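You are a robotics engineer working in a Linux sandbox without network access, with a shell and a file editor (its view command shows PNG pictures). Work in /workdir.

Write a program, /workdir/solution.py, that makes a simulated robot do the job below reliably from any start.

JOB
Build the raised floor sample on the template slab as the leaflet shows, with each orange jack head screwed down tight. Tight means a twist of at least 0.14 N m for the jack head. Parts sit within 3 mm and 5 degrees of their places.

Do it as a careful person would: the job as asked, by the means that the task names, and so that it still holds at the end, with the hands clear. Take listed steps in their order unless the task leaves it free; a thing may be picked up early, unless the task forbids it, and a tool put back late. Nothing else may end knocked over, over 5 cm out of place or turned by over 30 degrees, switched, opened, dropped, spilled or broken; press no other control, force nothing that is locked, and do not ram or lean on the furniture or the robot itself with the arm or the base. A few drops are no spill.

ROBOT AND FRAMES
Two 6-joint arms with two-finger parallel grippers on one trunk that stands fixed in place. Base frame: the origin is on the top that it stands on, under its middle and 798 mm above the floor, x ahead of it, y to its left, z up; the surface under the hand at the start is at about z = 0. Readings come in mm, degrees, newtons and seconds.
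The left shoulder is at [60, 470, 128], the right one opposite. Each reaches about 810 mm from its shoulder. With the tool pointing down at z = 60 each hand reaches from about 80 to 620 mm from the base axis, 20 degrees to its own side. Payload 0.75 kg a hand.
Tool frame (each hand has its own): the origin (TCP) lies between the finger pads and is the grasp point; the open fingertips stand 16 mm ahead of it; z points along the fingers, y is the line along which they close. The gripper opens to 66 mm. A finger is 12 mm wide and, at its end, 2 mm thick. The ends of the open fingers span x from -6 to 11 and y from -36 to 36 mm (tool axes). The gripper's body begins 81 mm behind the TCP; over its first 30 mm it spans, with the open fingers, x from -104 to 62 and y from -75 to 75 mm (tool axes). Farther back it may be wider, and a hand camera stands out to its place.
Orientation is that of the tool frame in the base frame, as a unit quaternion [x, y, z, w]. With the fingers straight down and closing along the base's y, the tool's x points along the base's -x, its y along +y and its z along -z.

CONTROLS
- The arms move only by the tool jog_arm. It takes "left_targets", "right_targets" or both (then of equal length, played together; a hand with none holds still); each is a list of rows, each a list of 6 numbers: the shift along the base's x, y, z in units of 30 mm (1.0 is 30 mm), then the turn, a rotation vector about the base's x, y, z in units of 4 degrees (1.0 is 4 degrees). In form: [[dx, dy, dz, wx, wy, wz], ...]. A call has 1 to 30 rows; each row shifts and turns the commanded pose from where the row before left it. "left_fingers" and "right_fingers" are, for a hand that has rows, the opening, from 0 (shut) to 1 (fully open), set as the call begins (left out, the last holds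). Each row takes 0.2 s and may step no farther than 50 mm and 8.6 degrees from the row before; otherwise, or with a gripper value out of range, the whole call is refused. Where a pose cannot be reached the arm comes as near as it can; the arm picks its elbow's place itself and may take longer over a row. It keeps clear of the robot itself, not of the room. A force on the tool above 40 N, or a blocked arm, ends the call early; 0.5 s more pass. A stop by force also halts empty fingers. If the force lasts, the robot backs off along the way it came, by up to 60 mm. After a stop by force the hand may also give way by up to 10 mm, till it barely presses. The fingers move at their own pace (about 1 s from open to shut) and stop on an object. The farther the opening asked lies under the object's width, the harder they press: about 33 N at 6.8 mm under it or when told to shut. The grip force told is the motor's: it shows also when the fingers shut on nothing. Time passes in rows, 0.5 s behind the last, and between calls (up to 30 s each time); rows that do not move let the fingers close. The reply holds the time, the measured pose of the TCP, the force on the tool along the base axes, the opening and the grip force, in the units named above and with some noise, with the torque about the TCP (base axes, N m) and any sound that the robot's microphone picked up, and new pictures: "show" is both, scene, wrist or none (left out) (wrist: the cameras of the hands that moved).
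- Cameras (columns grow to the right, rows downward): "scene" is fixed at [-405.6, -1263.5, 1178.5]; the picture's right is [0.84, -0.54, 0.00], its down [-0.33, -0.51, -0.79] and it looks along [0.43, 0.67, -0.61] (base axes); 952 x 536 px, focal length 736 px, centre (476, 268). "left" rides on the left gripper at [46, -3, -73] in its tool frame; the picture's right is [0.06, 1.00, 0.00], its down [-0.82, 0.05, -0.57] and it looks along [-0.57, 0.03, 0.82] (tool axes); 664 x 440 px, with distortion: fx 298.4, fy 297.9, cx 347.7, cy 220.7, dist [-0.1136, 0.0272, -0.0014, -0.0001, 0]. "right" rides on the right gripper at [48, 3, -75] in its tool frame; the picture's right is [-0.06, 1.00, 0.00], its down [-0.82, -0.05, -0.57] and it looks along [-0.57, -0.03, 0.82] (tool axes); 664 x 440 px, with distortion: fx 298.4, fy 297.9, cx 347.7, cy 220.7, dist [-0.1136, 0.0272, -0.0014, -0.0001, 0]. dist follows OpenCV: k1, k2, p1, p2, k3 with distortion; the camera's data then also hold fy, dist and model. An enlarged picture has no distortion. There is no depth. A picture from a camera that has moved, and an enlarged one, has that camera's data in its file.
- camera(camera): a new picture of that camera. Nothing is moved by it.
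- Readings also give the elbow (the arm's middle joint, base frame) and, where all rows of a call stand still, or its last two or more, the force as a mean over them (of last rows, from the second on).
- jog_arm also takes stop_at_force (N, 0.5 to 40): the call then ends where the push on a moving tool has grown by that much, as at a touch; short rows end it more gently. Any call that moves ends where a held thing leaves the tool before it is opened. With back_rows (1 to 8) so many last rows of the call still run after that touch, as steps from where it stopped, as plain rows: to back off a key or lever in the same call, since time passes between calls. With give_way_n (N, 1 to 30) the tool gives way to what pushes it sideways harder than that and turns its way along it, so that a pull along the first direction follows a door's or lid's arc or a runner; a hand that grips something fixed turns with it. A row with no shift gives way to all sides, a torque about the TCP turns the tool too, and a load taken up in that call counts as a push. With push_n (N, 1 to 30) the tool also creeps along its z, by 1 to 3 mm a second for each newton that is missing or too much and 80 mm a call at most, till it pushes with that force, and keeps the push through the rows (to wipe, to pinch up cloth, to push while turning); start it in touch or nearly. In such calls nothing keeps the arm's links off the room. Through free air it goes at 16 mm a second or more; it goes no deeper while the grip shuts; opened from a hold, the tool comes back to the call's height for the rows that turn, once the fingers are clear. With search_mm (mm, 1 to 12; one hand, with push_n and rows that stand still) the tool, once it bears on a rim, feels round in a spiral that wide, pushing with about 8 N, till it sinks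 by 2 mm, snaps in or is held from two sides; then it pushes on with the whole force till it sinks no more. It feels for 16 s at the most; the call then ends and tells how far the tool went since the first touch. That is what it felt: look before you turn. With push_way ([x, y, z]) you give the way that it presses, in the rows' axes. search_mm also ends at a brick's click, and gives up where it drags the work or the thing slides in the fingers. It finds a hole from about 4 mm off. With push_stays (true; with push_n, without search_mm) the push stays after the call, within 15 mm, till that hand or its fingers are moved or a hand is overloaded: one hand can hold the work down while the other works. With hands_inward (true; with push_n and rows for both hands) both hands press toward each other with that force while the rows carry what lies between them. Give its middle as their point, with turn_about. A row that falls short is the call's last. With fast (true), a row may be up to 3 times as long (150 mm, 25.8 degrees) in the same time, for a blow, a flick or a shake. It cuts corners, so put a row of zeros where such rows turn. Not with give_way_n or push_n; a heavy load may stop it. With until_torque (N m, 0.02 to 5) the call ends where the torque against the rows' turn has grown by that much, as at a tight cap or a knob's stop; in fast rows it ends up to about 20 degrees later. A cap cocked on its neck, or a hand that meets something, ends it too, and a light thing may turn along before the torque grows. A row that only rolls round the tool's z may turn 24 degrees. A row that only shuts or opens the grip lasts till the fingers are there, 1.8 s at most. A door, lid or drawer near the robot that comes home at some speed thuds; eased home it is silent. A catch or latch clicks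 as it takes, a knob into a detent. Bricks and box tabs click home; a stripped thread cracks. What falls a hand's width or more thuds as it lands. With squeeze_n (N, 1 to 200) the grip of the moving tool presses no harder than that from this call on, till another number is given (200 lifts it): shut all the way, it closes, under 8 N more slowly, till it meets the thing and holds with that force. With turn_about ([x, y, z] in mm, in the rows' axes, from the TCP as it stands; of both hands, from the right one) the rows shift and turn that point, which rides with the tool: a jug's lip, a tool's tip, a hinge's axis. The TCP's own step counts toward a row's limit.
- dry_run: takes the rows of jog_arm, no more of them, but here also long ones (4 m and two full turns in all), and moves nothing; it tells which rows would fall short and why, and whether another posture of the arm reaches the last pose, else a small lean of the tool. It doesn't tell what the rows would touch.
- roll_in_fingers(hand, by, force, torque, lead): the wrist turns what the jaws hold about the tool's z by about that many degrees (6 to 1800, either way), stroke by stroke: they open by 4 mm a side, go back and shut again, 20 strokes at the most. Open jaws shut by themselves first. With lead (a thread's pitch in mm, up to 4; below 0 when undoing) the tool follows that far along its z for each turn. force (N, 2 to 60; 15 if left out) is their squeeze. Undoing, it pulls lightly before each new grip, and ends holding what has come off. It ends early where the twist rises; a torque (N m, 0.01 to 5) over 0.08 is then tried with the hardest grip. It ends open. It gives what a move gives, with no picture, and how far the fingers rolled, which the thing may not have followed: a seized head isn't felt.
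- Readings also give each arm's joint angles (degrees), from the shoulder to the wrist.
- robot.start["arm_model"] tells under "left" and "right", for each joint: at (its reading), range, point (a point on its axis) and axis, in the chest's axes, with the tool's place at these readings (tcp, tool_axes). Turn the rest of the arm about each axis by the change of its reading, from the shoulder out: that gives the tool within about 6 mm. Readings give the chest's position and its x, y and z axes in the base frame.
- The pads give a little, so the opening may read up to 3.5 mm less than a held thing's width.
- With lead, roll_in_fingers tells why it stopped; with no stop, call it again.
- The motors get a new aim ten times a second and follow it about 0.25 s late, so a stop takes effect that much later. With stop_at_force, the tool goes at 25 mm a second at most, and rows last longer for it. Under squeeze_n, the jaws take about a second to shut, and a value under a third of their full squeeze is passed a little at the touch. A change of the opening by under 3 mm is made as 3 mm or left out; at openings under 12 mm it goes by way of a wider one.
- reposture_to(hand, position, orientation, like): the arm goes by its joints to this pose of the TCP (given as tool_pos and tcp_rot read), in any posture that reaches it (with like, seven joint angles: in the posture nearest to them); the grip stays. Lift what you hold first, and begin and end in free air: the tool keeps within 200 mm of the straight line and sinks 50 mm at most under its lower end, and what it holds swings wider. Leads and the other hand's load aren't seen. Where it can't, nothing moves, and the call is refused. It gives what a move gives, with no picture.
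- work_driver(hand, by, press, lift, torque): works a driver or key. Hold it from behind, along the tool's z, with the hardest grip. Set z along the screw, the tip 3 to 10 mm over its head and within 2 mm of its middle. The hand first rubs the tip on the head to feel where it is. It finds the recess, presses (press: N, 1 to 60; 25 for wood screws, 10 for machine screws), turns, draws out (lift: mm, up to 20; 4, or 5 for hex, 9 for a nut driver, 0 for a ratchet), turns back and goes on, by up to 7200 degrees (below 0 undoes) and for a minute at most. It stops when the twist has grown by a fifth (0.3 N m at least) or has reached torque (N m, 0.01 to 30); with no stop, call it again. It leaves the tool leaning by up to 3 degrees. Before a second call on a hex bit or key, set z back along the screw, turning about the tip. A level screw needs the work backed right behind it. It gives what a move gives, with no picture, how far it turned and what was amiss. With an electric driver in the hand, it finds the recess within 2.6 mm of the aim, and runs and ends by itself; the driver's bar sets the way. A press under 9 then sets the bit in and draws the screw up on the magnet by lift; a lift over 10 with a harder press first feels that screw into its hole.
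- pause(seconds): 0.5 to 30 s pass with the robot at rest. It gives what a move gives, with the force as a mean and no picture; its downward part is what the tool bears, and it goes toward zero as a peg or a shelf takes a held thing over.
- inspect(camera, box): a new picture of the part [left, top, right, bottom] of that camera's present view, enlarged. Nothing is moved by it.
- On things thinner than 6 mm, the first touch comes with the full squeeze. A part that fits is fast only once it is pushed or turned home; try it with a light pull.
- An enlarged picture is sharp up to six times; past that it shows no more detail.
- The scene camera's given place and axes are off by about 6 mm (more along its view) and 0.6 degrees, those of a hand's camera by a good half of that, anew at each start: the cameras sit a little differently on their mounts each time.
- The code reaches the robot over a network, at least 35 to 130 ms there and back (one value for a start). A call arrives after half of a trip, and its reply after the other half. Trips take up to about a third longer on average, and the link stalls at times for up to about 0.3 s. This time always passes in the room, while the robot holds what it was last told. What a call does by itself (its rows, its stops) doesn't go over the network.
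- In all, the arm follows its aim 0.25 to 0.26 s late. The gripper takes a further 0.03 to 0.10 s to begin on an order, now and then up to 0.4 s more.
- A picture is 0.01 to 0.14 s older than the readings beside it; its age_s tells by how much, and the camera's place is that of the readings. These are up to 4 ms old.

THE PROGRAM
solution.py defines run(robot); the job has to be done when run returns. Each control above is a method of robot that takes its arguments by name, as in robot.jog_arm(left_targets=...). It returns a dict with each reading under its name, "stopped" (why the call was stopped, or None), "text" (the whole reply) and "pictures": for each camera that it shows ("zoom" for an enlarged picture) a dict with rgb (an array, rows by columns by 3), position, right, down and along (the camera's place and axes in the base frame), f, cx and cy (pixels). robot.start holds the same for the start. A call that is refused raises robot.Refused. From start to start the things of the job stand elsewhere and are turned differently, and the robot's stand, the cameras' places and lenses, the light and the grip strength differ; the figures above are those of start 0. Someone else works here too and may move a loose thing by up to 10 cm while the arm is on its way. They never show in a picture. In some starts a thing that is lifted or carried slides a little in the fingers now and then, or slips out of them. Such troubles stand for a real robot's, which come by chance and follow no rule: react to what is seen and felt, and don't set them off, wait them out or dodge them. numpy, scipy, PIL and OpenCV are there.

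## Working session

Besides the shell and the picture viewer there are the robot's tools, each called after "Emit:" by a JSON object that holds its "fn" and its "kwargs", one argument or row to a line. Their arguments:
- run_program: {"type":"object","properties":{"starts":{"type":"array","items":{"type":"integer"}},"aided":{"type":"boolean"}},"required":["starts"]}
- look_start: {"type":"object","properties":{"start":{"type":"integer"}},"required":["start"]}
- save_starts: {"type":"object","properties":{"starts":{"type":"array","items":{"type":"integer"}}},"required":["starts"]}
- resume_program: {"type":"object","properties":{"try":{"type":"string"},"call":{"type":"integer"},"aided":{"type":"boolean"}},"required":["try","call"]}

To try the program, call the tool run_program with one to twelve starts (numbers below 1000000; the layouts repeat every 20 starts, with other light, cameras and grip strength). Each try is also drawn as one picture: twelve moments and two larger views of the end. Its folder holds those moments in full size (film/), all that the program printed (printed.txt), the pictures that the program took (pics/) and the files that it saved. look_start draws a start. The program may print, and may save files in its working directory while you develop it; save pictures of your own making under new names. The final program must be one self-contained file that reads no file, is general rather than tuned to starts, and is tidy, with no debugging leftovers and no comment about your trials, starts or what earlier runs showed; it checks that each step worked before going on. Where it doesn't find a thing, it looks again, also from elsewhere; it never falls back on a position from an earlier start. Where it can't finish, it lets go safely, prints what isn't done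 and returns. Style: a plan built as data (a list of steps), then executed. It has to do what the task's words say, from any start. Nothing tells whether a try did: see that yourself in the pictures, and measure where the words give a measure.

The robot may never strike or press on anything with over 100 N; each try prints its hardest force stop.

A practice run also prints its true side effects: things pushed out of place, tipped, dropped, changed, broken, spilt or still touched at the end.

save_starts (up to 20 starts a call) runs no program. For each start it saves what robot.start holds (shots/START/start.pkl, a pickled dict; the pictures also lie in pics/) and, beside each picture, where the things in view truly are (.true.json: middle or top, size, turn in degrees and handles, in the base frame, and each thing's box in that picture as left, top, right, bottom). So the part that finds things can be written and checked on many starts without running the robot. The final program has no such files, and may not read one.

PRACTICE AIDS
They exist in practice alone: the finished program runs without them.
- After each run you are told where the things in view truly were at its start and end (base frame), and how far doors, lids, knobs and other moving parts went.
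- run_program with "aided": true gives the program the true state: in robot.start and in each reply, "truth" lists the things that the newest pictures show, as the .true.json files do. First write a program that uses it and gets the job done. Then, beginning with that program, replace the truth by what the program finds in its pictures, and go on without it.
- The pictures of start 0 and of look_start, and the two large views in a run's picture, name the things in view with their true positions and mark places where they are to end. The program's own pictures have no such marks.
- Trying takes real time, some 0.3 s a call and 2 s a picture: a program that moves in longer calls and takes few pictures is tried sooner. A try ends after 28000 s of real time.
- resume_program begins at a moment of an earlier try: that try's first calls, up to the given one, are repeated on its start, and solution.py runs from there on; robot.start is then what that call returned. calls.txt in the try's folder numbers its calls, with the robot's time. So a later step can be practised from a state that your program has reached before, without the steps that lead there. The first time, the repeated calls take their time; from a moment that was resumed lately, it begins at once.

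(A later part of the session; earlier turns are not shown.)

```bash
cd /workdir && cat src/d_fit.py src/d_search.py
```

```text
# ---------------------------------------------------------------- fitting models to pictures


def tone(rgb):
    """Colour as two log ratios, which shade hardly changes, and a lightly weighted log brightness."""
    logs = np.log(rgb + 14.0)
    return np.stack([logs[..., 0] - logs[..., 1], logs[..., 2] - logs[..., 1], 0.25 * logs.mean(-1)], -1)


TONES = tone(COLOURS)


class View:
    """A picture without distortion, and the pose T of its camera."""

    def __init__(self, picture, gains=1.0):
        self.f, self.centre = picture["f"], np.array([picture["cx"], picture["cy"]]) - 0.5
        axes = np.c_[picture["right"], picture["down"], picture["along"]]
        self.T = pose(picture["position"], Rotation.from_matrix(axes).as_matrix())
        self.image = cv2.GaussianBlur((picture["rgb"] * gains).astype(np.float32), (0, 0), 1.0)
        self.size = np.array(self.image.shape[1::-1])
        self.blind = []

    @property
    def eye(self):
        return self.T[:3, 3]

    def project(self, points):
        local = apply(inv(self.T), points)
        return self.centre + self.f * local[..., :2] / np.maximum(local[..., 2:], 1e-3)

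    def rays(self, pixels):
        xy = (np.asarray(pixels, float) - self.centre) / self.f
        return unit(np.concatenate([xy, np.ones_like(xy[..., :1])], -1)) @ self.T[:3, :3].T

    def on_level(self, pixels, z):
        rays = self.rays(pixels)
        return self.eye + rays * (z - self.eye[2]) / np.minimum(rays[..., 2:], -1e-3)

    def inside(self, pixels, margin=4):
        return ((pixels > margin) & (pixels < self.size - 1 - margin)).all(-1)

    def sample(self, pixels):
        grid = pixels.astype(np.float32)
        colours = cv2.remap(self.image, grid[..., 0], grid[..., 1], cv2.INTER_CUBIC, borderMode=cv2.BORDER_REPLICATE)
        return np.maximum(colours, 0)

    def hidden(self, pixels):
        """Which pixels the hand covers; its solids are kept in the camera's frame."""
        return cast([(solids, self.T @ T) for solids, T in self.blind], self.eye, self.rays(pixels))[3] >= 0


@dataclass
class Edges:
    """Points where a model should show an edge in a view, and the edges found across each of them."""
    view: View
    points: np.ndarray
    across: np.ndarray
    start: np.ndarray
    worth: np.ndarray
    offsets: np.ndarray
    merits: np.ndarray


def find_edges(view, bodies, others, reach, spacing):
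    """Look up to reach pixels to either side of every visible edge of the bodies."""
    points, along = [np.zeros((0, 3))], [np.zeros((0, 3))]
    for solids, T in bodies:
        eye = apply(inv(T), view.eye)
        for solid in solids:
            for p, d in solid.outline(eye, spacing / view.f):
                points.append(apply(T, p))
                along.append(d @ T[:3, :3].T)
    points, along = np.vstack(points), np.vstack(along)
    pixels = view.project(points)
    keep = view.inside(pixels) & ((points - view.eye) @ view.T[:3, 2] > 20)
    points, along, pixels = points[keep], along[keep], pixels[keep]
    along = unit(view.project(points + 0.1 * along) - pixels)
    across = np.c_[-along[:, 1], along[:, 0]]
    distance = np.linalg.norm(points - view.eye, axis=1)
    sides = [cast(bodies + others, view.eye, view.rays(pixels + s * across)) for s in (-0.2, 0.2, -2.5, 2.5)]
    (d0, m0, n0, _), (d1, m1, n1, _) = sides[:2]
    near = 0.5 + 4 * np.sqrt(distance / view.f)
    keep = (np.abs(np.minimum(d0, d1) - distance) < near) & ~view.hidden(pixels)
    with np.errstate(invalid="ignore"):
        keep &= (m0 != m1) | ((n0 * n1).sum(1) < 0.7) | (np.abs(d0 - d1) > near)
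    alone = np.all([(a[1] == b[1]) & ((a[2] * b[2]).sum(1) > 0.5) for a, b in zip(sides[:2], sides[2:])], axis=0)
    if not keep.any():
        return None
    points, pixels, along, across, m0, m1, alone = (a[keep] for a in (points, pixels, along, across, m0, m1, alone))
    span = np.arange(-int(reach) - 4, int(reach) + 5)
    line = pixels[:, None] + span[:, None] * across[:, None]
    profile = sum(view.sample(line + s * along[:, None]) for s in (-2.0, 0.0, 2.0)) / 3
    slope = np.linalg.norm(profile[:, 2:] - profile[:, :-2], axis=2)
    before, here, after = slope[:, 1:-3], slope[:, 2:-2], slope[:, 3:-1]
    peak = (here >= before) & (here > after) & view.inside(line[:, 3:-3], 2)
    offsets = span[3:-3] + 0.5 * (before - after) / np.minimum(before - 2 * here + after, -1e-6) * peak
    tones = tone(profile)
    change = tones[:, 6:] - tones[:, :-6]
    wanted = TONES[m1] - TONES[m0]
    contrast = np.linalg.norm(wanted, axis=1)
    agreement = np.maximum((change * unit(wanted)[:, None]).sum(2), 0)
    coloured = (np.minimum(agreement / np.minimum(0.5 * contrast + 1e-6, 0.25)[:, None], 1)
                * agreement / (np.linalg.norm(change, axis=2) + 1e-6))
    crease = (contrast < 0.13) | (m0 == UNKNOWN) | (m1 == UNKNOWN)
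    strength = here / (here + 0.04 * profile[:, 3:-3].mean(2) + 3)
    merits = peak * strength ** 2 * np.where(crease[:, None], 0.4, coloured)
    best = np.argsort(-merits, axis=1)[:, :5]
    return Edges(view, points, across, pixels, np.where(crease, 0.4, 1.0) * np.where(alone, 1.0, 0.15),
                 np.take_along_axis(offsets, best, 1), np.take_along_axis(merits, best, 1))


def edge_terms(edges, M, pivot, width):
    """For the model moved by M: each point's way to its edge, the trust in it and its derivative."""
    view, points = edges.view, apply(M, edges.points)
    pixels = view.project(points)
    ways = edges.offsets - ((pixels - edges.start) * edges.across).sum(1)[:, None]
    weights = edges.merits * np.exp(-0.5 * (ways / width) ** 2)
    total = weights.sum(1)
    way = (weights * ways).sum(1) / (total + 1e-12)
    gradient = np.c_[view.f * edges.across, -((pixels - view.centre) * edges.across).sum(1)] @ view.T[:3, :3].T
    gradient /= ((points - view.eye) @ view.T[:3, 2])[:, None]
    return way, total / (total + 0.12), np.c_[gradient, np.radians(np.cross(points - pivot, gradient))]


@dataclass
class Fit:
    """The motion that lays a model on the pictures, and how well they bear it out."""
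    M: np.ndarray
    support: float
    count: float
    information: np.ndarray


def fit(views, bodies, others, spread, pivot, reach, spacing=6.0):
    """Move the bodies as one, within the given spread (shifts, then turns about the pivot), onto their edges.

    reach is how far from its place in the pictures the model may start, in mm at the bodies.
    """
    prior = np.diag(1.0 / np.square(spread))
    M, found, information = np.eye(4), [], np.zeros((6, 6))
    scales = [view.f / norm(view.eye - bodies[0][1][:3, 3]) for view in views]
    widest = max(reach * max(scales), 4.0)
    stages = max(2, int(np.ceil(np.log(widest / 1.5) / np.log(3))))
    ladder = np.geomspace(widest, 1.5, stages + 1)
    for wide, narrow in zip(ladder, ladder[1:]):
        moved = [(solids, M @ T) for solids, T in bodies]
        found = [(find_edges(view, moved, others, max(1.3 * wide * scale / max(scales), 4), spacing), scale)
                 for view, scale in zip(views, scales)]
        found = [(edges, scale / max(scales)) for edges, scale in found if edges]
        if not found:
            return Fit(M, 0.0, 0.0, information)
        further = np.eye(4)
        for width in np.geomspace(0.7 * wide, 0.6 * narrow, 7):
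            centre = apply(further @ M, pivot)
            information, pull = np.zeros((6, 6)), np.zeros(6)
            for edges, share in found:
                own = max(width * share, 0.9)
                way, trust, J = edge_terms(edges, further, centre, own)
                weighted = J.T * trust * edges.worth / (1.5 * own) ** 2
                information, pull = information + weighted @ J, pull + weighted @ way
            so_far = np.r_[centre - pivot, rotvec(further @ M)]
            further = motion(np.linalg.solve(information + prior, pull - prior @ so_far), centre) @ further
        M = further @ M
    trust = np.concatenate([edge_terms(edges, further, pivot, 1.3)[1] for edges, _ in found])
    weight = np.concatenate([edges.worth for edges, _ in found])
    return Fit(M, float(trust @ weight / weight.sum()), float(trust @ weight), information)



# ---------------------------------------------------------------- finding things in a picture

CELL = 2.5
TABLE = np.array([(150.0, -720.0), (720.0, 720.0)])


def paint(canvas, low, points, value):
    """Fill the outline of the points on a map whose first cell lies at low."""
    cells = np.round((points[:, 1::-1] - low[::-1]) / CELL * 8).astype(np.int32)
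    cv2.fillConvexPoly(canvas, cv2.convexHull(cells), float(value), shift=3)


class Relief:
    """The heights of some bodies over the table, each grown sideways by the margin."""

    def __init__(self, bodies, margin=0.0):
        self.heights = np.zeros(((TABLE[1] - TABLE[0]) / CELL).astype(int), np.float32)
        for corners in sorted((apply(T, solid.corners) for solids, T in bodies for solid in solids),
                              key=lambda corners: corners[:, 2].max()):
            paint(self.heights, TABLE[0], corners, corners[:, 2].max())
        size = 2 * int(margin / CELL) + 1
        self.heights = cv2.dilate(self.heights, cv2.getStructuringElement(cv2.MORPH_ELLIPSE, (size, size)))
        self.levels = np.unique(self.heights)

    def under(self, points):
        cells = np.clip(np.round((points[..., :2] - TABLE[0]) / CELL), 0, np.array(self.heights.shape) - 1).astype(int)
        return self.heights[cells[..., 0], cells[..., 1]]

    def clearance(self, points):
        return float((points[..., 2] - self.under(points)).min())


def evidence(view, material, known, low, high, level):
    """A map of the view on a level: which way the colour comes nearer to the material's, and how near it is."""
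    grid = np.stack(np.meshgrid(*(np.arange(a, b, CELL) for a, b in zip(low, high)), [level], indexing="ij"), -1)
    pixels = view.project(grid[:, :, 0])
    unlike = np.linalg.norm(tone(view.sample(np.clip(pixels, -1, 2000))) - TONES[material], axis=2)
    slope = -np.dstack(np.gradient(cv2.GaussianBlur(unlike, (0, 0), 0.8)))
    slope /= np.linalg.norm(slope, axis=2, keepdims=True) + 0.02
    coarse = pixels[::2, ::2].reshape(-1, 2)
    free = view.inside(coarse)
    free[free] = ~view.hidden(coarse[free]) & (cast(known, view.eye, view.rays(coarse[free]))[3] < 0)
    free = np.kron(free.reshape(pixels[::2, ::2].shape[:2]), np.ones((2, 2)))[:len(pixels), :pixels.shape[1], None]
    return (np.dstack([slope, np.clip(1.5 - unlike / 0.4, -1, 1)]) * free).astype(np.float32)


def stencil(kind, T, eye, level, centre, half):
    """What the evidence around the centre is like if a thing of the kind lies at T."""
    mask = np.zeros((2 * half + 1, 2 * half + 1), np.float32)
    for solid in kind.solids:
        rays = apply(T, solid.corners) - eye
        paint(mask, centre[:2] - half * CELL, eye + rays * (level - eye[2]) / rays[:, 2:], 1)
    slope = np.dstack(np.gradient(cv2.GaussianBlur(mask, (0, 0), 0.8)))
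    return np.dstack([0.7 * slope / np.linalg.norm(slope, axis=2).sum(), 0.3 * mask / mask.sum()]).astype(np.float32)


@dataclass
class Find:
    """A pose at which a thing may lie, with how well its outline and its edges suit the picture."""
    kind: Kind
    T: np.ndarray
    likeness: float
    support: float = 0.0

    @property
    def middle(self):
        return apply(self.T, self.kind.middle)

    @property
    def score(self):
        return (self.likeness + self.support) / 2 - (0.05 if tilt_of(self.T) > 30 else 0.0)


def refit(view, kind, T, others, shift, turn, spin, reach):
    """Fit one thing, starting from T; it may be shifted, tilted and spun by about so much."""
    spread = [shift] * 3 + [turn, turn, 0.01 if kind.round and tilt_of(T) < 20 else spin]
    found = fit([view], [(kind.solids, T)], others, spread, apply(T, kind.middle), reach, 4)
    return found.M @ T, found.support * min(found.count / 15, 1)


def search(view, kind, known, ground, area, most, expected=None, least=0.45):
    """Find things of a kind within the area. The known bodies are passed over; the ground bears things."""
    step = min(np.degrees(8 / kind.radius), 18)
    yaws = [0] if kind.round else np.arange(0, kind.symmetry - step / 2, step)
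    half, play, level = int(1.3 * kind.radius / CELL) + 3, 8, MAT_HEIGHT + kind.face
    rim = half + play
    field = evidence(view, kind.material, known, area[0] - rim * CELL, area[1] + (rim + 1) * CELL, level)
    relief = Relief(known + ground)

    def place(cell):
        return np.r_[area[0] + CELL * cell, level]

    def along_sight(point, z):
        return view.eye + (point - view.eye) * (z - view.eye[2]) / (point[2] - view.eye[2])

    def alighted(T, cell):
        """The resting pose T on the line of sight through the cell, as low as the things under it allow."""
        for z in relief.levels:
            there = shifted(T, np.r_[along_sight(place(cell), z + kind.face)[:2], z])
            if z > 130 or relief.under(apply(there, kind.core)).max() <= z:
                break
        return there

    def scores(T, cell):
        patch = field[cell[0]:cell[0] + 2 * rim + 1, cell[1]:cell[1] + 2 * rim + 1]
        return cv2.matchTemplate(patch, stencil(kind, T, view.eye, level, place(cell), half), cv2.TM_CCORR)

    def matched(T, cell):
        table = scores(alighted(T, cell), cell)
        best = np.unravel_index(table.argmax(), table.shape)
        return Find(kind, alighted(T, cell + best - play), float(table.max()))

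    def fitted(guess):
        T, support = refit(view, kind, guess.T, known + ground, 5, 3, 8, 9)
        cell = cell_of(T)
        return Find(kind, T, float(scores(T, cell)[play - 1:play + 2, play - 1:play + 2].max()), support)

    def cell_of(T):
        cell = np.round((along_sight(apply(T, kind.middle), level)[:2] - area[0]) / CELL).astype(int)
        return np.clip(cell, 0, np.array(field.shape[:2]) - 2 * rim - 1)

    blurred = cv2.GaussianBlur(field, (0, 0), 1.0)
    rough = np.max([cv2.matchTemplate(blurred, stencil(kind, kind.resting(yaw=yaw), UP * 1e5, 0, np.zeros(3), half),
                                      cv2.TM_CCORR) for yaw in yaws], axis=0)[play:-play, play:-play]
    peaks = np.argwhere((rough == ndimage.maximum_filter(rough, int(1.2 * kind.radius / CELL))) & (rough > least / 2))
    finds = [] if expected is None else [fitted(Find(kind, expected, 0.0))]
    for cell in sorted(peaks, key=lambda cell: -rough[tuple(cell)])[:most]:
        ways = [[kind.resting(yaw=yaw) for yaw in yaws]]
        ways += [[kind.resting(tumble, yaw) for yaw in np.arange(0, 360, step)] for tumble in kind.tumbles]
        tried = []
        for way in ways:
            guess = max((matched(T, cell) for T in way), key=lambda find: find.likeness)
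            if guess.likeness > max([least] + [find.likeness - 0.03 for find in tried]):
                tried.append(fitted(guess))
            if guess.likeness < least - 0.15 or any(find.score > 0.75 for find in tried):
                break
        finds += sorted(tried, key=lambda find: find.score)[-1:]
    return sorted(finds, key=lambda find: -find.score)
```

```bash
cd /workdir && cat src/f_site.py src/g_plan.py; cat devtail.py
```

```text
# ---------------------------------------------------------------- what is known of the table


@dataclass(eq=False)
class Part:
    kind: Kind
    T: np.ndarray
    sight: tuple = (0, 0, 0)    # the line along which it was last seen
    place: tuple = None         # where on the slab it sits, once it does
    way: "Way" = None           # how it got there

    @property
    def body(self):
        return self.kind.solids, self.T

    @property
    def middle(self):
        return apply(self.T, self.kind.middle)

    @property
    def toppled(self):
        return tilt_of(self.T) > 25


def levelled(T, z):
    return flat(T[0, 3], T[1, 3], z, yaw_of(T))


class Site:
    """The slab, what is built on it and the parts that still lie about."""

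    def __init__(self, slab):
        self.slab, self.parts = Part(SLAB, slab, place=(0, 0, 0)), []
        self.ground, self.leaflet = (GROUND, slab), (LEAFLET, slab)
        self.failures = []      # poses of a hand at which the present step has failed
        self.phantoms = []      # points at which a part was sought in vain

    def loose(self, kind):
        return [part for part in self.parts if part.kind is kind and part.place is None]

    def strays(self, kind):
        """The loose parts that lie on the slab."""
        return [part for part in self.loose(kind) if (abs(apply(inv(self.slab.T), part.middle)[:2]) < (110, 145)).all()]

    def built(self):
        return [self.slab] + [part for part in self.parts if part.place is not None]

    def at(self, kind, place):
        return next((part for part in self.parts if part.kind is kind and part.place == place), None)

    def bodies(self, *without):
        return [self.ground, self.leaflet] + [part.body for part in [self.slab] + self.parts if part not in without]

    def seat(self, kind, place):
        """The pose for a part at a place: as drawn, but drawn toward where the pegs below it were seen."""
        below = LAYERS[:LAYERS.index(kind)]
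        height = sum(layer.pegs[0][2] for layer in below) - (THREAD_LENGTH if HEAD in below else 0)
        T = self.slab.T @ flat(place[0], place[1], height, place[2])
        pegs = np.vstack([apply(part.T, part.kind.pegs) for part in self.built() if part.kind is below[-1]])
        sockets = apply(T, kind.sockets)
        pegs = pegs[np.linalg.norm(pegs[None] - sockets[:, None], axis=2).argmin(1)]
        shift = np.clip(pegs - sockets, -2, 2) * (0.6, 0.6, 0.3)
        span, skew = sockets[-1] - sockets[0], shift[-1] - shift[0]
        spin = np.degrees(np.cross(span, skew)[2] / max(span @ span, 1))
        return nudged(T, np.r_[shift.mean(0), 0, 0, spin])

    def let_fall(self, part):
        """Guess where a part has come to lie that has left the fingers: straight below."""
        T = shifted(part.kind.resting(yaw=yaw_of(part.T)), part.middle * (1, 1, 0))
        part.T = raised(T, Relief(self.bodies(part)).under(apply(T, part.kind.core)).max())

    def locate(self, view, part):
        """Follow the slab, which may have slid; returns the correction that the view's pose needs near the part."""
        built = self.built()
        marks = [other for other in built if other is not part]

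        def fitted(start, spread, reach):
            bodies = [(mark.kind.solids, start @ mark.T) for mark in marks]
            found = fit([view], bodies, self.bodies(*marks), spread, part.middle, reach, 5)
            return found.support * min(found.count / 25, 1), found.M @ start

        wide = [12, 12, 2, 0.3, 0.3, 4], 22
        support, M = fitted(np.eye(4), [2, 2, 1, 0.3, 0.3, 0.4], 5)
        if support < 0.58:
            support, M = max((support + 0.03, M), fitted(np.eye(4), *wide), key=lambda pair: pair[0])
        if support < 0.42:
            starts = (flat(x, y, 0) for x, y in itertools.product(range(-90, 91, 30), repeat=2))
            support, M = max((fitted(start, *wide) for start in starts), key=lambda pair: pair[0])
            if support < 0.62:
                raise Mishap("the slab isn't seen where it was")
        slide = levelled(M @ self.slab.T, self.slab.T[2, 3]) @ inv(self.slab.T)
        for other in built:
            other.T = slide @ other.T
        return slide @ inv(M)

    def search(self, view, kind, centre, half, most, sought=None):
        """Find parts of a kind around the centre, passing over the known ones save the one that is sought."""
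        area = np.clip([centre[:2] - half, centre[:2] + half], *TABLE)
        others = [part for part in [self.slab] + self.parts if part is not sought]
        known = [part for part in others if part.place is None or part.kind.material == kind.material]
        ground = [self.ground] + [part.body for part in others if part not in known]
        return search(view, kind, [self.leaflet] + [part.body for part in known], ground, area, most, sought and sought.T)

    def credit(self, find):
        """How far a find is to be believed."""
        heights = Relief([part.body for part in self.parts]).under(apply(find.T, find.kind.core))
        taken = (heights > find.middle[2] - 4).mean() > 0.25
        return find.score - taken - 0.08 * sum(norm(point - find.middle) < 30 for point in self.phantoms)


# ---------------------------------------------------------------- choosing how to hold things

HOVER, HEADROOM, GAP = 55.0, 25.0, 7.5
CLUTTER_HEIGHT, CLEAR_WIDTH, SHOULDER_RADIUS = 58.0, 470.0, 115.0


def lattice(x, y, z):
    return np.array(list(itertools.product(*(np.linspace(a, b, 1 + int(np.ceil((b - a) / 14))) for a, b in (x, y, z)))))


# Points on the gripper's body, its camera and the wrist, in the tool frame.
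HAND_BODY = np.vstack([lattice((-104, 62), (-75, 75), (z, z)) for z in (-81, -111)]
                      + [lattice((x, x), (-24, 24), (z, z)) for x, z in ((63, -61), (76, -80))]
                      + [lattice((-45, 45), (-45, 45), (-200, -200))])


def finger_points(opening):
    wedges = [wedge.corners.reshape(2, 4, 3) for wedge in finger_wedges(opening, 80)]
    return np.vstack([tip + s * (root - tip) for tip, root in wedges for s in np.linspace(0, 1, 11)])


def opening_for(kind):
    return min(kind.width + 2 * GAP, FULL_OPENING)


def grips(kind):
    """The poses of the tool on an upright part, each with what its offset from the middle costs."""
    return [(pose((offset, 0, kind.hold), about_y(-lean) @ DOWN) @ pose(-np.array(kind.pad)), (offset / 15) ** 2)
            for offset in kind.offsets for lean in np.linspace(-kind.lean, kind.lean, 13)
            if lean >= 0 or not offset]


def blindness(T, sight):
    """What it costs that the hand's camera doesn't look along this line."""
    return (1 + unit(T[:2, 0]) @ unit(np.array(sight[:2]))) * min(norm(sight[:2]) / 60, 1.5)


class Judge:
    """Tells what a pose of a hand costs in lean, reach, nearness to things and failures; inf where it can't be taken."""

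    def __init__(self, site, kind, *without):
        self.relief, self.slab = Relief(site.bodies(*without), 3.0), site.slab.T
        self.fingers, self.failures = finger_points(opening_for(kind)), np.reshape(site.failures, (-1, 4, 4))

    def __call__(self, arm, T, rise):
        lean = 180 - tilt_of(T)
        if lean > 52 or abs(T[2, 1]) > 0.25:
            return np.inf
        leeway = arm.leeway(T)
        leeway = min(leeway, arm.leeway(raised(T, rise))) if leeway > 0 else leeway
        if leeway <= 0:
            return np.inf
        points = apply(T, HAND_BODY)
        beside = np.abs(apply(inv(self.slab), points)[:, 1]) > CLEAR_WIDTH
        body = (points[:, 2] - np.maximum(self.relief.under(points), beside * CLUTTER_HEIGHT)).min()
        fingers = self.relief.clearance(apply(T, self.fingers))
        shoulder = np.linalg.norm((points - arm.shoulder)[:, :2], axis=1).min() - SHOULDER_RADIUS
        if body < 3 or fingers < -4 or shoulder < -25:
            return np.inf
        failures = (np.linalg.norm((self.failures - T)[:, :2] / (0.4, 0.4, 0.3, 30), axis=(1, 2)) < 1).sum()
        return ((lean / 15) ** 2 + 40 * T[2, 1] ** 2 + 0.3 * max(15 - leeway, 0) + max(3 - fingers, 0)
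                + 0.3 * max(18 - body, 0) + 0.6 * max(-shoulder, 0) + 6 * failures + abs(arm.model.joints(T)[5]) / 300)

    def outlook(self, T):
        """What it costs that the camera looks away from the slab."""
        return blindness(T, self.slab[:3, 3] - T[:3, 3])


@dataclass
class Way:
    """How a part gets to its seat: which arm takes it, by which grip, and the tool's pose at both ends."""
    cost: float
    part: Part = None
    arm: "Arm" = None
    grip: np.ndarray = None
    pick: np.ndarray = None
    put: np.ndarray = None


def cheapest(options):
    return min(options, key=lambda option: option[0])


def picks(site, arms, part):
    """For each arm and grip, the cost and the pose of the best way to take the part, once it is upright."""
    judge = Judge(site, part.kind, part)
    T = flat(*part.middle[:2], MAT_HEIGHT + 30) if part.toppled else part.T
    tools = [[T @ turn @ grip for turn in part.kind.turns] for grip, _ in grips(part.kind)]
    return [cheapest((judge(arm, tool, HOVER - 15) + 0.4 * blindness(tool, part.sight), tool) for tool in ways)
            for arm in arms for ways in tools]


def puts(site, arms, kind, seat, *without):
    """For each arm and grip, the cost and the pose of the best way to hold a part in the seat."""
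    judge = Judge(site, kind, *without, *[part for part in site.built() if part.kind is kind is BOARD])
    return [cheapest((judge(arm, tool, kind.depth + 15) + judge.outlook(tool) + cost, tool)
                     for tool in (seat @ turn @ grip for turn in kind.turns))
            for arm in arms for grip, cost in grips(kind)]


def best_way(part, arms, takings, puttings):
    choices = [(arm, grip) for arm in arms for grip, _ in grips(part.kind)]
    return min((Way(taking[0] + putting[0], part, arm, grip, taking[1], putting[1])
                for (arm, grip), taking, putting in zip(choices, takings, puttings)), key=lambda way: way.cost)


def allot(site, arms, kind, places):
    """Share the loose parts out among the places that are still open; returns the way to the first place."""
    parts = site.strays(kind) or site.loose(kind)
    takings = [picks(site, arms, part) for part in parts]
    puttings = [puts(site, arms, kind, site.seat(kind, place), *parts) for place in places[:len(parts)]]
    ways = [[best_way(part, arms, taking, putting) for part, taking in zip(parts, takings)] for putting in puttings]
    costs = [[min(way.cost, 200 if row is ways[0] else 100) for way in row] for row in ways]
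    return ways[0][linear_sum_assignment(costs)[1][0]]


def righting(site, arms, part):
    """The way to take a toppled part so that the hand can stand it up."""
    judge, grasp, axis = Judge(site, part.kind, part), apply(part.T, (0, 0, part.kind.hold)), part.T[:3, 2]
    heading = np.degrees(np.arctan2(axis[1], axis[0]))
    tools = [pointing(grasp, heading + turn, lean) for turn in (0, 180) for lean in range(-45, 46, 5)]
    return min((Way(judge(arm, tool, HOVER - 15) + ((180 - tilt_of(inv(part.T) @ tool)) / 15) ** 2,
                    part, arm, inv(part.T) @ tool, tool) for arm in arms for tool in tools), key=lambda way: way.cost)


def shifting(site, arms, part):
    """The way to take an upright part only to put it down elsewhere."""
    takings = picks(site, arms, part)
    return best_way(part, arms, takings, [(0, None)] * len(takings))


def setting_down(site, arm, part, held):
    """The tool's pose for putting a held part on a free piece of the mat toward the slab, as upright as it can be."""
    kind, grip = part.kind, inv(held)
    judge, relief = Judge(site, kind, part), Relief(site.bodies(part), 22.0)
    outline = lattice(*zip(kind.corners.min(0) * (1, 1, 0), kind.corners.max(0) * (1, 1, 0)))
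    spots = [site.ground[1] @ flat(x, y, -SLAB_HEIGHT, yaw) for x in range(-90, 201, 30)
             for y in range(-380, 381, 30) for yaw in range(0, 360, 45)]
    spots = [T for T in spots if np.abs(relief.under(apply(T, outline)) - MAT_HEIGHT).max() < 1]
    spots.sort(key=lambda T: norm(T[:3, 3] - (2 * part.middle + site.slab.middle) / 3))
    lean, hinge = 180 - tilt_of(grip), unit(np.cross(UP, grip[:3, 2]))
    options = [(np.inf, None)]
    for left in {max(lean - most, 0) for most in (30, 38, 45, 50)}:
        lying, cost = kind.resting(hinge * left), (left / 20) ** 2 + 20 * (left > kind.steady)
        options += [(judge(arm, tool, 30) + cost + norm(difference(tool, arm.tool)) / 150, tool)
                    for tool in (T @ lying @ grip for T in spots[:400])]
    return cheapest(options)


def reaching(site, arms, part, point, most_lean):
    """The arm, the first one by choice, and the pose that bring a tool to a point on a part as upright as can be."""
    judge = Judge(site, part.kind, part, *site.built())
    cost, arm, tool = cheapest(
        (judge(arm, tool, 0) + 4 * (lean / most_lean) ** 2 + 0.3 * judge.outlook(tool) + arms.index(arm), arm, tool)
        for arm in arms for lean in np.linspace(0, most_lean, 5) for yaw in range(0, 360, 30)
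        for tool in [pointing(point, yaw, lean)])
    if cost == np.inf:
        raise Mishap(f"no hand reaches the {part.kind.name}")
    return arm, tool


# ================= dev harness
import time as wall, pickle, base64, zlib, traceback, sys
np.set_printoptions(suppress=True,precision=1,linewidth=220)
LOG=[];_f=None;MAXCALLS=1800;MAXWALL=3900;MAXSTOPS=10;STOPS=[];T0=wall.time();NOW=[0.];RESUME=None;UNTIL=99;BASE=0
class Watchdog(BaseException): pass
def note(*a):
    global _f
    if _f is None: _f=open('notes.txt','w')
    print('[%d t%.0f w%.0f]'%(BASE+len(LOG),NOW[0],wall.time()-T0),*[round(float(x),2) if isinstance(x,(float,np.floating)) else x for x in a],file=_f,flush=True)
class Logged:
    def __init__(s,robot): s._r=robot;s.start=robot.start;s.Refused=robot.Refused
    def __getattr__(s,name):
        f=getattr(s._r,name)
        def call(**k):
            if len(LOG)>MAXCALLS or len(STOPS)>MAXSTOPS or wall.time()-T0>MAXWALL: raise Watchdog()
            w=wall.time();r=f(**k);NOW[0]=r.get('time_s',NOW[0])
            if 'force' in str(r.get('stopped')): STOPS.append(1)
            d={a:b for a,b in r.items() if a not in('pictures','arm_model')};d['wall']=wall.time()-w
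            LOG.append((BASE+len(LOG)+1,name,k,d,{c:{a:b for a,b in p.items() if a!='rgb'} for c,p in r.get('pictures',{}).items()}))
            e={k:v for k,v in r.items() if k not in('stopped','text','time_s','pictures','truth','chest position','chest axes') and not k.startswith(('left_','right_')) and 'allow a turn' not in k}
            if name!='inspect' and (r.get('stopped') or e): note('   !',name,r.get('stopped'),e)
            return r
        return call
def P6(T): return np.r_[T[:3,3],tilt_of(T),yaw_of(T)]
def spy(owner,name,after,before=None):
    f=getattr(owner,name) if owner else globals()[name]
    def g(*a,**k):
        if before: before(*a,**k)
        r=f(*a,**k)
        if after: after(r,*a,**k)
        return r
    setattr(owner,name,g) if owner else globals().__setitem__(name,g)
def lean(T): return 180-tilt_of(T)
spy(Arm,'sight_slab',lambda r,a,*_:note('  slab',a.name,r[1].support,int(r[1].count)))
spy(Arm,'sight_fingers',lambda r,a,*_:note('  fingers',r.support,difference(r.M,np.eye(4))[:3]))
spy(Builder,'gauge',lambda r,b,*_:[note('cal',a.name,a.model.values,'n',len(a.sightings),'slab',P6(b.site.slab.T)) for a in b.arms])
spy(Builder,'survey',lambda r,b,*_:note('  has',sum(p.place is None for p in b.site.parts),' | '.join('%s %s t%d'%(p.kind.name[-6:],p.middle[:2].round(),tilt_of(p.T)) for p in b.site.parts if p.place is None)))
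spy(Site,'search',lambda r,s,v,k,*_:note('   search',k.name,' | '.join('%.2f(%.2f) %s t%d'%(f.score,f.support,f.middle.round(),tilt_of(f.T)) for f in r if f.score>.45)))
spy(None,'allot',lambda w,*_:note('  way',w.cost,w.arm.name,P6(w.part.T),'lean',lean(w.pick),lean(w.put),'yaw',round(wrap(yaw_of(w.pick)+180)),round(wrap(yaw_of(w.put)+180)),'grip',w.grip[:3,3],'leeway',w.arm.leeway(w.pick),w.arm.leeway(w.put)))
spy(None,'righting',lambda w,*_:note('  righting',w.cost,w.arm.name,'lean',lean(w.pick),lean(w.grip)))
spy(None,'shifting',lambda w,*_:note('  shifting',w.cost,w.arm.name))
spy(None,'reaching',lambda r,*_:note('  reaching',r[0].name,P6(r[1])))
spy(None,'setting_down',lambda r,s,a,p,h:note('  setting_down',r[0],r[1] is not None and (P6(r[1]@h),lean(r[1]))))
spy(Arm,'descend',lambda r,a,g:note('  down',difference(a.tool,g),'F',a.thrust))
spy(Builder,'take',lambda r,b,a,*_:note('  took',a.opening,a.reply[a.name+'_gripper_force']))
_ex=[0]
spy(Builder,'examine',lambda r,b,v:note('  held',r,difference(inv(_ex[0])@b.hold.T,np.eye(4)),'w',b.hold.arm.opening),lambda b,v:_ex.__setitem__(0,b.hold.T))
_in=[0]
spy(None,'refit',lambda r,v,k,T,*_:_in[0] or note('    refit',k.name,r[1],difference(r[0],T)))
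spy(None,'search',lambda *a,**k:_in.__setitem__(0,0),lambda *a,**k:_in.__setitem__(0,1))
_lf=[]
spy(None,'fit',lambda r,*a,**k:(_lf.append(r),_lf.__setitem__(slice(None),_lf[-2:])))
spy(Site,'locate',lambda r,s,v,p:note('    locate',[(round(f.support,2),int(f.count)) for f in _lf],'slab',P6(s.slab.T),'corr',np.r_[apply(r,p.middle)-p.middle,rotvec(r)]),lambda *a:_lf.clear())
_hist=[]
spy(Arm,'jog',lambda r,a,*_,**k:_hist.append((a.tool,a.thrust)))
spy(Arm,'lower',lambda r,a,g,*_:note('  lower',r,' '.join('%.1f,%.1f,%.1f,%.1f:%.0f'%(*difference(T,g)[[0,1,2,5]],F) for T,F in _hist[-14:])),lambda *a:_hist.clear())
spy(Builder,'measure',lambda r,b,a,p,*g:note('  measured',r,p.kind.name,P6(inv(b.site.slab.T)@p.T)))
spy(Builder,'press',None,lambda *a:note('  press'))
spy(Builder,'set_down',None,lambda *a:note('  set_down'))
spy(Builder,'refind',None,lambda *a:note('  refind'))
def print(*a,_p=print,**k):
    if 'file' not in k: note('MISHAP',*a,[(round(f.support,2),int(f.count)) for f in _lf])
    _p(*a,**k)
def snapshot(b):
    return dict(arms=[(a.model.values,a.mount,a.aim,a.gains,{k:v for k,v in a.lens.items() if k!='rgb'}) for a in b.arms],busy=[b.arms.index(a) for a in b.busy],
                ground=b.site.ground[1],slab=b.site.slab.T,parts=[(LAYERS.index(p.kind),p.T,p.sight,p.place,p.way and (b.arms.index(p.way.arm),p.way.put)) for p in b.site.parts],call=BASE+len(LOG))
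def restore(b,s):
    for a,(v,m,aim,g,lens) in zip(b.arms,s['arms']): a.mount=m;a.model=Calibration(v,a.shoulder,m);a.aim=aim;a.gains=g
    b.busy=[b.arms[i] for i in s['busy']];b.site=Site(s['ground']);b.site.slab.T=s['slab'];b.site.parts=[Part(LAYERS[k],T,si,pl,w and Way(0,arm=b.arms[w[0]],put=w[1])) for k,T,si,pl,w in s['parts']]
SNAPS={};_attempt=Builder.attempt
def attempt(b,step):
    global BASE
    i=[s is step for s in PLAN].index(True)
    if RESUME:
        if i<RESUME['step']: return True
        if i==RESUME['step']: restore(b,RESUME);BASE=RESUME['call']
    if i>=UNTIL: return True
    if b.site: SNAPS[i]=dict(snapshot(b),step=i)
    note('STEP',i,step);ok=_attempt(b,step)
    if ok and i==TWIST:
        try: twist_test(b,step)
        except Mishap as m: note('twist test',m)
        ok=_attempt(b,step)
    return ok
TWIST=None
def twist_test(b,step):
    a=b.busy[0];g=pose(apply(b.site.seat(HEAD,step.place),(0,0,HEAD.hold-THREAD_LENGTH-3)),b.goal[:3,:3])
    a.descend(g);a.grip(0);a.grip(0);R=a.reading;out=[]
    for i in range(17):
        if i: a.jog([[0,0,0,0,0,1.5 if i<13 else 4]])
        out.append('%.1f:%.2f'%(difference(a.reading,R)[5],a.reply[a.name+'_torque'][2]))
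    note('  twist',' '.join(out));a.grip(66);a.rise(55)
Builder.attempt=attempt
_run=run
def run(robot):
    if RESUME:
        robot.start['pictures']={n:dict(a[4],rgb=np.zeros((440,664,3),np.uint8)) for n,a in zip(('right','left'),RESUME['arms'])}
    try: _run(Logged(robot))
    except BaseException: print(traceback.format_exc()[-700:])
    finally:
        note('END');pickle.dump(LOG,open('log.pkl','wb'));pickle.dump(SNAPS,open('snaps.pkl','wb'))
```

```bash
cd /workdir && cat nt.sh && cat dv.py | head -50 && ./nt.sh 014_start47 260 | sed -n '/STEP 6/,$p' | head -70; cat x_twist.py; cat mock.py
```

```text
#!/bin/sh
# nt.sh run [width] : filtered notes
grep -v '! inspect' runs/$1/notes.txt | sed 's/jack //g; s/ w[0-9]*\]/]/; s/  */ /g' | cut -c1-${2:-200}
import cv2,numpy as np,pickle,glob,json
def load(run):
    L=pickle.load(open(run+'/log.pkl','rb'))
    fs=sorted(f for f in glob.glob(run+'/pics/*.png') if not f.split('/')[-1].startswith('000'))
    js=[json.load(open(f[:-4]+'.json')) for f in fs]
    out=[];last=None;used=set()
    for n,name,k,r,pics in L:
        if 'left_tool_pos' in r: last=r
        for c,p in pics.items():
            for i,(f,j) in enumerate(zip(fs,js)):
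                if i not in used and f.endswith(c+'.png') and np.allclose(j['position'],p['position']) and abs(j['cx']-p['cx'])<.01 and abs(j.get('age_s',0)-p.get('age_s',0))<1e-6:
                    used.add(i);p=dict(p);p['rgb']=cv2.imread(f)[...,::-1].copy();p['n']=n;p['cam']=k.get('camera',c);p['read']=last;p['file']=f;out.append(p);break
    return L,out
def mont(ims,cols,path,scale=1):
    h=max(i.shape[0] for i in ims);w=max(i.shape[1] for i in ims)
    ims=[np.pad(i,((0,h-i.shape[0]),(0,w-i.shape[1]),(0,0))) for i in ims]
    while len(ims)%cols: ims.append(np.zeros_like(ims[0]))
    m=np.vstack([np.hstack(ims[i:i+cols]) for i in range(0,len(ims),cols)])
    if scale!=1: m=cv2.resize(m,None,fx=scale,fy=scale,interpolation=cv2.INTER_AREA if scale<1 else cv2.INTER_CUBIC)
    cv2.imwrite(path,m[...,::-1])
def draw(view,bodies,others,spacing=5,scale=1):
    import lib
    im=np.clip(view.image,0,255).astype(np.uint8).copy()
    if scale!=1: im=cv2.resize(im,None,fx=scale,fy=scale,interpolation=cv2.INTER_CUBIC)
    e=lib.find_edges(view,bodies,others,4,spacing)
    if e is None: return im
    way,trust,_=lib.edge_terms(e,np.eye(4),np.zeros(3),1.3)
    for p,t,c in zip(e.start,trust,e.worth<.5):
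        q=((p+.5)*scale-.5)*16
        cv2.circle(im,(int(q[0]),int(q[1])),20,((0,255,255) if c else (0,255,0)) if t>.4 else ((255,0,255) if c else (255,0,0)),-1,cv2.LINE_AA,4)
    return im
def tool(r,h):
    import lib
    return lib.pose(r[h+'_tool_pos'],lib.Rotation.from_quat(r[h+'_tcp_rot']).as_matrix())
def pic(f):
    p={k:np.array(v) if isinstance(v,list) else v for k,v in json.load(open(f[:-4]+'.json')).items()};p['rgb']=cv2.imread(f)[...,::-1].copy();return p
def tune(make,par,groups,steps=(.6,.3,.15,.07),width=1.2,fixed={}):
    """groups: list of dict(views,T,others,spread,pivot); coordinate descent on the shape's sizes"""
    import lib
    def score(par,keep=False):
        S=make(**par,**fixed);tot=0
        for g in groups:
            sc=max(v.f/lib.norm(v.eye-g['T'][:3,3]) for v in g['views'])
            f=lib.fit(g['views'],[(S,g['T'])],g['others'],g['spread'],g['T'][:3,3],4/sc,spacing=5)
            T=f.M@g['T']
            if keep: g['T']=T
            for v in g['views']:
                e=lib.find_edges(v,[(S,T)],g['others'],4,3)
                if e: tot+=(e.merits*np.exp(-.5*(e.offsets/width)**2)).max(1).mean()
        return tot
[203 t279] STEP 6 screw head at (60, -95)
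[203 t279] reaching right [409.2 -69.8 88.9 180. -90. ]
[205 t281] locate [(0.77, 207)] slab [347.3 23.8 35. 0. 0.8] corr [ 0. -0.1 -1. 0.1 0. 0. ]
[205 t281] refit head 0.77 [ 0.3 -0.7 12.3 -1.3 0.4 -0. ]
[205 t281] refit head 0.78 [ 0.2 -0.7 6.2 -1.1 0.6 0. ]
[205 t281] refit head 0.78 [ 0.2 -0.9 0.2 -1.5 0.6 0. ]
[205 t281] measured True head [ 60.4 -95.3 27. 1.3 120. ]
[209 t285] down [-1.1 -0.3 -2.1 -0.1 -0. -0.1] F 0.8
[210 t352] ! roll_in_fingers None {'fingers rolled': 640.0, 'strokes': 4}
[215 t357] down [-1.7 -0.4 -3.3 -0.6 0.2 0.1] F -0.8
[216 t436] ! roll_in_fingers None {'fingers rolled': 720.0, 'strokes': 4}
[222 t442] down [ 0.2 -0. 6.3 0.3 -0.1 0. ] F 0.6
[223 t513] ! roll_in_fingers None {'fingers rolled': 720.0, 'strokes': 5}
[229 t518] down [-0.4 -0.3 2.3 0.3 -0.3 0.1] F -0.3
[230 t595] ! roll_in_fingers the twist at the wrist rose to the torque asked for {'fingers rolled': 212.0, 'strokes': 4}
[236 t600] down [-0.6 -1. 2.4 -0.1 -0.3 0.2] F -0.6
[237 t625] ! roll_in_fingers the grip shut on nothing {'fingers rolled': 140.0, 'strokes': 2}
[244 t633] down [ 0. 0.5 2.7 0.4 -0.2 0. ] F 2.1
[245 t637] ! roll_in_fingers the jaws are shut, and hold nothing {'fingers rolled': 0.0, 'strokes': 0}
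[252 t644] down [-1.1 -0.8 1.7 -0.1 0.1 0. ] F -1.8
[253 t648] ! roll_in_fingers the jaws are shut, and hold nothing {'fingers rolled': 0.0, 'strokes': 0}
[259 t655] down [-1.3 -0.9 -0.7 0.3 -0.2 -0. ] F 0.1
[260 t659] ! roll_in_fingers the jaws are shut, and hold nothing {'fingers rolled': 0.0, 'strokes': 0}
[267 t666] down [-0.5 -1. 3.1 -0. -0. 0. ] F -0.9
[268 t671] ! roll_in_fingers the jaws are shut, and hold nothing {'fingers rolled': 0.0, 'strokes': 0}
[273 t676] down [-1.9 -0.4 -1.2 0. 0.1 -0. ] F -0.1
[274 t680] ! roll_in_fingers the jaws are shut, and hold nothing {'fingers rolled': 0.0, 'strokes': 0}
[278 t686] locate [(0.69, 172)] slab [347.6 23.8 35. 0. 0.7] corr [ 0.1 -0.1 -1. 0.1 0.1 0. ]
[278 t686] refit head 0.06 [ 5.9 -1.2 2.5 0. -0. -0. ]
[278 t686] refit head 0.12 [ 4.3 -1.5 0.1 0.7 0.2 -0. ]
[278 t686] refit head 0.13 [ 3.2 0.3 -0.5 -0.3 -0.3 -0. ]
[278 t686] measured False head [ 60.4 -95.3 27. 1.3 120. ]
[278 t686] MISHAP the head isn't seen in its place [(0.16, 11), (0.15, 12)]
[280 t689] reaching right [409.5 -70.2 89. 180. -60. ]
[282 t690] locate [(0.68, 128)] slab [347.3 24. 35. 0. 0.8] corr [-0.1 0.1 -0.4 -0.1 -0.1 0. ]
[282 t690] refit head 0.14 [-2. 1.5 1.1 0.8 0.3 -0. ]
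[282 t690] refit head 0.17 [ 0.1 0.9 1.6 -0.9 0.2 -0. ]
[282 t690] refit head 0.17 [ 2.3 0.1 0.2 -0.2 -0.2 -0. ]
[282 t690] measured False head [ 60.4 -95.3 27. 1.3 120. ]
[282 t690] MISHAP the head isn't seen in its place [(0.17, 15), (0.17, 15)]
[284 t693] reaching right [ 409.3 -69.9 89. 180. -120. ]
[286 t696] locate [(0.77, 100)] slab [346.8 23.7 35. 0. 0.9] corr [ 0.1 0.1 -0.5 -0.1 0.1 -0. ]
[286 t696] refit head 0.12 [ 0.6 -1.3 0.1 0.3 -0.2 0. ]
[286 t696] refit head 0.14 [-1.3 -0.2 -1.8 -0.1 0.4 -0. ]
[286 t696] refit head 0.14 [-3.7 -1.3 -1.9 0.7 1.1 0. ]
[286 t696] measured False head [ 60.4 -95.3 27. 1.3 120. ]
[286 t696] MISHAP the head isn't seen in its place [(0.16, 13), (0.15, 13)]
[288 t698] reaching right [408.9 -70.1 89. 180. -30. ]
[290 t701] locate [(0.68, 116)] slab [347.3 24.1 35. 0. 0.9] corr [ 0.1 -0. -0.9 0. 0.1 0. ]
[290 t701] refit head 0.11 [ 2.7 3.5 -2.1 0.3 0.1 0. ]
[290 t701] refit head 0.17 [ 4.9 4.2 -0.7 0.6 0.3 -0. ]
[290 t701] refit head 0.03 [-0.9 0.1 -0.2 -0.1 -0.6 0. ]
[290 t701] measured False head [ 60.4 -95.3 27. 1.3 120. ]
[290 t701] MISHAP the head isn't seen in its place [(0.17, 14), (0.06, 6)]
[292 t704] reaching right [ 409.4 -69.7 89. 180. -150. ]
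[294 t708] locate [(0.7, 37)] slab [346.7 23.8 35. 0. 0.8] corr [ 0. -0. -0.5 0. 0. 0. ]
[294 t708] refit head 0.16 [-4.1 -0.6 -0.4 0.6 0.8 -0. ]
[294 t708] refit head 0.18 [-6.2 0.2 -2.8 0.3 1.7 -0. ]
[294 t708] refit head 0.09 [-4. 0.5 -1. -0. 0. -0. ]
[294 t708] measured False head [ 60.4 -95.3 27. 1.3 120. ]
[294 t708] MISHAP the head isn't seen in its place [(0.19, 14), (0.12, 10)]
[296 t710] reaching right [408.7 -70. 89. 180. -0. ]
[298 t715] locate [(0.65, 159)] slab [347.3 23.8 35. 0. 0.8] corr [-0. -0.1 -0.7 0.2 -0. -0. ]
[298 t715] refit head 0.04 [ 2. 0.4 -1.4 -0.1 0.3 -0. ]
[298 t715] refit head 0.03 [ 2.2 -1.6 0.5 0.6 0.2 0. ]
[298 t715] refit head 0.1 [-2. -5.2 2.3 -0.6 0.2 -0. ]
[298 t715] measured False head [ 60.4 -95.3 27. 1.3 120. ]
[298 t715] MISHAP the head isn't seen in its place [(0.08, 6), (0.14, 11)]
[300 t717] reaching right [409.4 -70.1 89. 180. 180. ]
[302 t723] locate [(0.65, 45)] slab [347.1 24.1 35. 0. 0.6] corr [ 0. -0.1 -0.2 0.1 0. 0. ]
TWIST=6
"""crude stand-in robot: ideal kinematics, ray-cast pictures; for catching logic and reach errors"""
import sys,json,pickle,os,importlib.util
sp=importlib.util.spec_from_file_location('sol',os.environ.get('SOL','/workdir/solution.py'));S=importlib.util.module_from_spec(sp);sys.modules['sol']=S;sp.loader.exec_module(S)
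from sol import *
K={'jack foot':FOOT,'jack head':HEAD,'pine batten':BATTEN,'drilled floorboard':BOARD}
class Mock:
    class Refused(Exception): pass
    def __init__(s,n):
        st=pickle.load(open('/workdir/shots/%d/start.pkl'%n,'rb'));s.start=st;s.t=0
        t=json.load(open('/workdir/shots/%d/pics/000_scene.true.json'%n));t=t if isinstance(t,list) else t['things']
        c=[e for e in t if e['name']=='template slab'][0]['centre'];s.S=flat(c[0],c[1],35);s.parts=[]
        for e in t:
            if e['name'] in K:
                k=K[e['name']];T=k.resting((0,57,0) if e['tilt']>30 else (0,0,0),e['yaw']+(90 if k is BOARD else 0))
                s.parts.append([k,shifted(T,np.r_[e['centre'][:2],9 if abs(e['centre'][1]-c[1])<445 and e['tilt']<30 else 0])])
        s.aim={h:pose(st[h+'_tool_pos'],Rotation.from_quat(st[h+'_tcp_rot']).as_matrix()) for h in('left','right')};s.at=dict(s.aim)
        s.mount={h:inv(s.aim[h])@View(st['pictures'][h]).T for h in s.aim};s.w={h:66. for h in s.aim};s.held={h:None for h in s.aim};s.F={h:0 for h in s.aim}
    def reply(s,**k):
        r=dict(time_s=s.t,stopped=None,text='',pictures={});r.update(k)
        for h in s.aim: r.update({h+'_tool_pos':s.at[h][:3,3].tolist(),h+'_tcp_rot':Rotation.from_matrix(s.at[h][:3,:3]).as_quat().tolist(),h+'_grip_width':s.w[h],h+'_wrist_force':[0,0,s.F[h]],h+'_gripper_force':0,h+'_torque':[0,0,0]})
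        return r
    def floor(s,p):
        k,T=p;l=inv(s.S)@T
        if abs(l[0,3])<100 and abs(l[1,3])<130: return {FOOT:29,HEAD:62,BATTEN:83.6,BOARD:113.6}[k]
        return 9+p[1][2,3]-apply(T,k.corners)[:,2].min() if abs(l[1,3])<420 and tilt_of(T)<30 else -5
    def jog_arm(s,**k):
        h='left' if 'left_targets' in k else 'right';sh=np.array([60,470 if h=='left' else -470,128.]);s.t+=.6;out={}
        if h+'_fingers' in k:
            w=66*k[h+'_fingers']
            if s.held[h] and w>s.w[h]+2: s.held[h][0][1][2,3]=min(s.held[h][0][1][2,3],s.floor(s.held[h][0])) if s.floor(s.held[h][0])>0 else s.held[h][0][1][2,3];s.held[h]=None
            if not s.held[h]:
                s.w[h]=w
                for p in s.parts:
                    d=apply(inv(s.at[h]),apply(p[1],(0,0,p[0].hold)))
                    if w==0 and abs(d[1])<6 and norm(d-p[0].pad)<(36 if p[0].radius>60 else 6) and abs((s.at[h]@[*p[0].pad,1])[2]-apply(p[1],(0,0,p[0].hold))[2])<5: s.held[h]=(p,inv(s.at[h])@p[1]);s.w[h]=p[0].width
        for row in k[h+'_targets']:
            d=np.array(row)*(30,30,30,4,4,4);assert norm(d[:3])<=50 and norm(d[3:])<=8.6,d
            s.aim[h]=s.at[h]=nudged(s.aim[h],d);s.t+=.2;s.F[h]=0
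            q=backward(s.aim[h],sh)
            if q[2]<30 or (q>JOINT_RANGE[:,1]+5).any() or (q<JOINT_RANGE[:,0]-5).any(): out={'out of reach':q.round().tolist()}
            if s.held[h]:
                p,T=s.held[h];p[1]=s.at[h]@T;up=s.floor(p)-p[1][2,3]
                if 0<up<20: s.at[h]=raised(s.aim[h],up);s.F[h]=up;p[1]=s.at[h]@T
                cl=Relief([(q[0].solids,q[1]) for q in s.parts if q is not p]+[(SLAB.solids,s.S),(LEAFLET,s.S)]).clearance(apply(p[1],p[0].corners))
                if cl<5 and norm(d[:2])>8: S.note('MOCK low carry',cl)
        return s.reply(**out)
    def roll_in_fingers(s,hand,**k):
        p=min(s.parts,key=lambda p:norm(apply(p[1],(0,0,27))-s.at[hand][:3,3]));assert p[0] is HEAD
        z0=p[1][2,3];p[1][2,3]=49.6;s.aim[hand]=s.at[hand]=raised(s.at[hand],49.6-z0)@flat(0,0,0,-40*np.sign(backward(s.at[hand],np.array([60,470 if hand=="left" else -470,128.]))[5]));s.t+=50
        return s.reply(stopped='the twist at the wrist rose to the torque asked for',**{'fingers rolled':1080 if z0>55 else 5})
    def inspect(s,camera,box):
        L=s.start['pictures'][camera];z=664/(box[2]-box[0]);T=s.at[camera]@s.mount[camera]
        p=dict(f=L['f']*z*.88,cx=(L['cx']-box[0])*z,cy=(L['cy']-box[1])*z,position=T[:3,3],right=T[:3,0],down=T[:3,1],along=T[:3,2],rgb=np.zeros((440,664,3),np.uint8));v=View(p)
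        px=np.mgrid[0:664,0:440].transpose(2,1,0).reshape(-1,2)
        d,m,n,o=cast([(GROUND,s.S),(LEAFLET[::4],s.S),(SLAB.solids,s.S),(finger_wedges(s.w[camera],80),s.at[camera])]+[(k.solids,T) for k,T in s.parts],v.eye,v.rays(px))
        p['rgb']=np.clip(COLOURS[m]*(.7+.35*n@unit(np.array([.3,.5,.8])))[:,None]+np.random.randn(len(m),3),0,255).reshape(440,664,3).astype(np.uint8)
        cv2.imwrite('p%03d.png'%(len(S.LOG)+1),p['rgb'][...,::-1])
        return dict(pictures={'zoom':p})
if __name__=='__main__':
    n=int(sys.argv[1]);os.makedirs('/workdir/mock/%d'%n,exist_ok=True);os.chdir('/workdir/mock/%d'%n)
    m=Mock(n);S.run(m)
    for k,T in m.parts: S.note('FINAL',k.name,P6(inv(m.S)@T))
```

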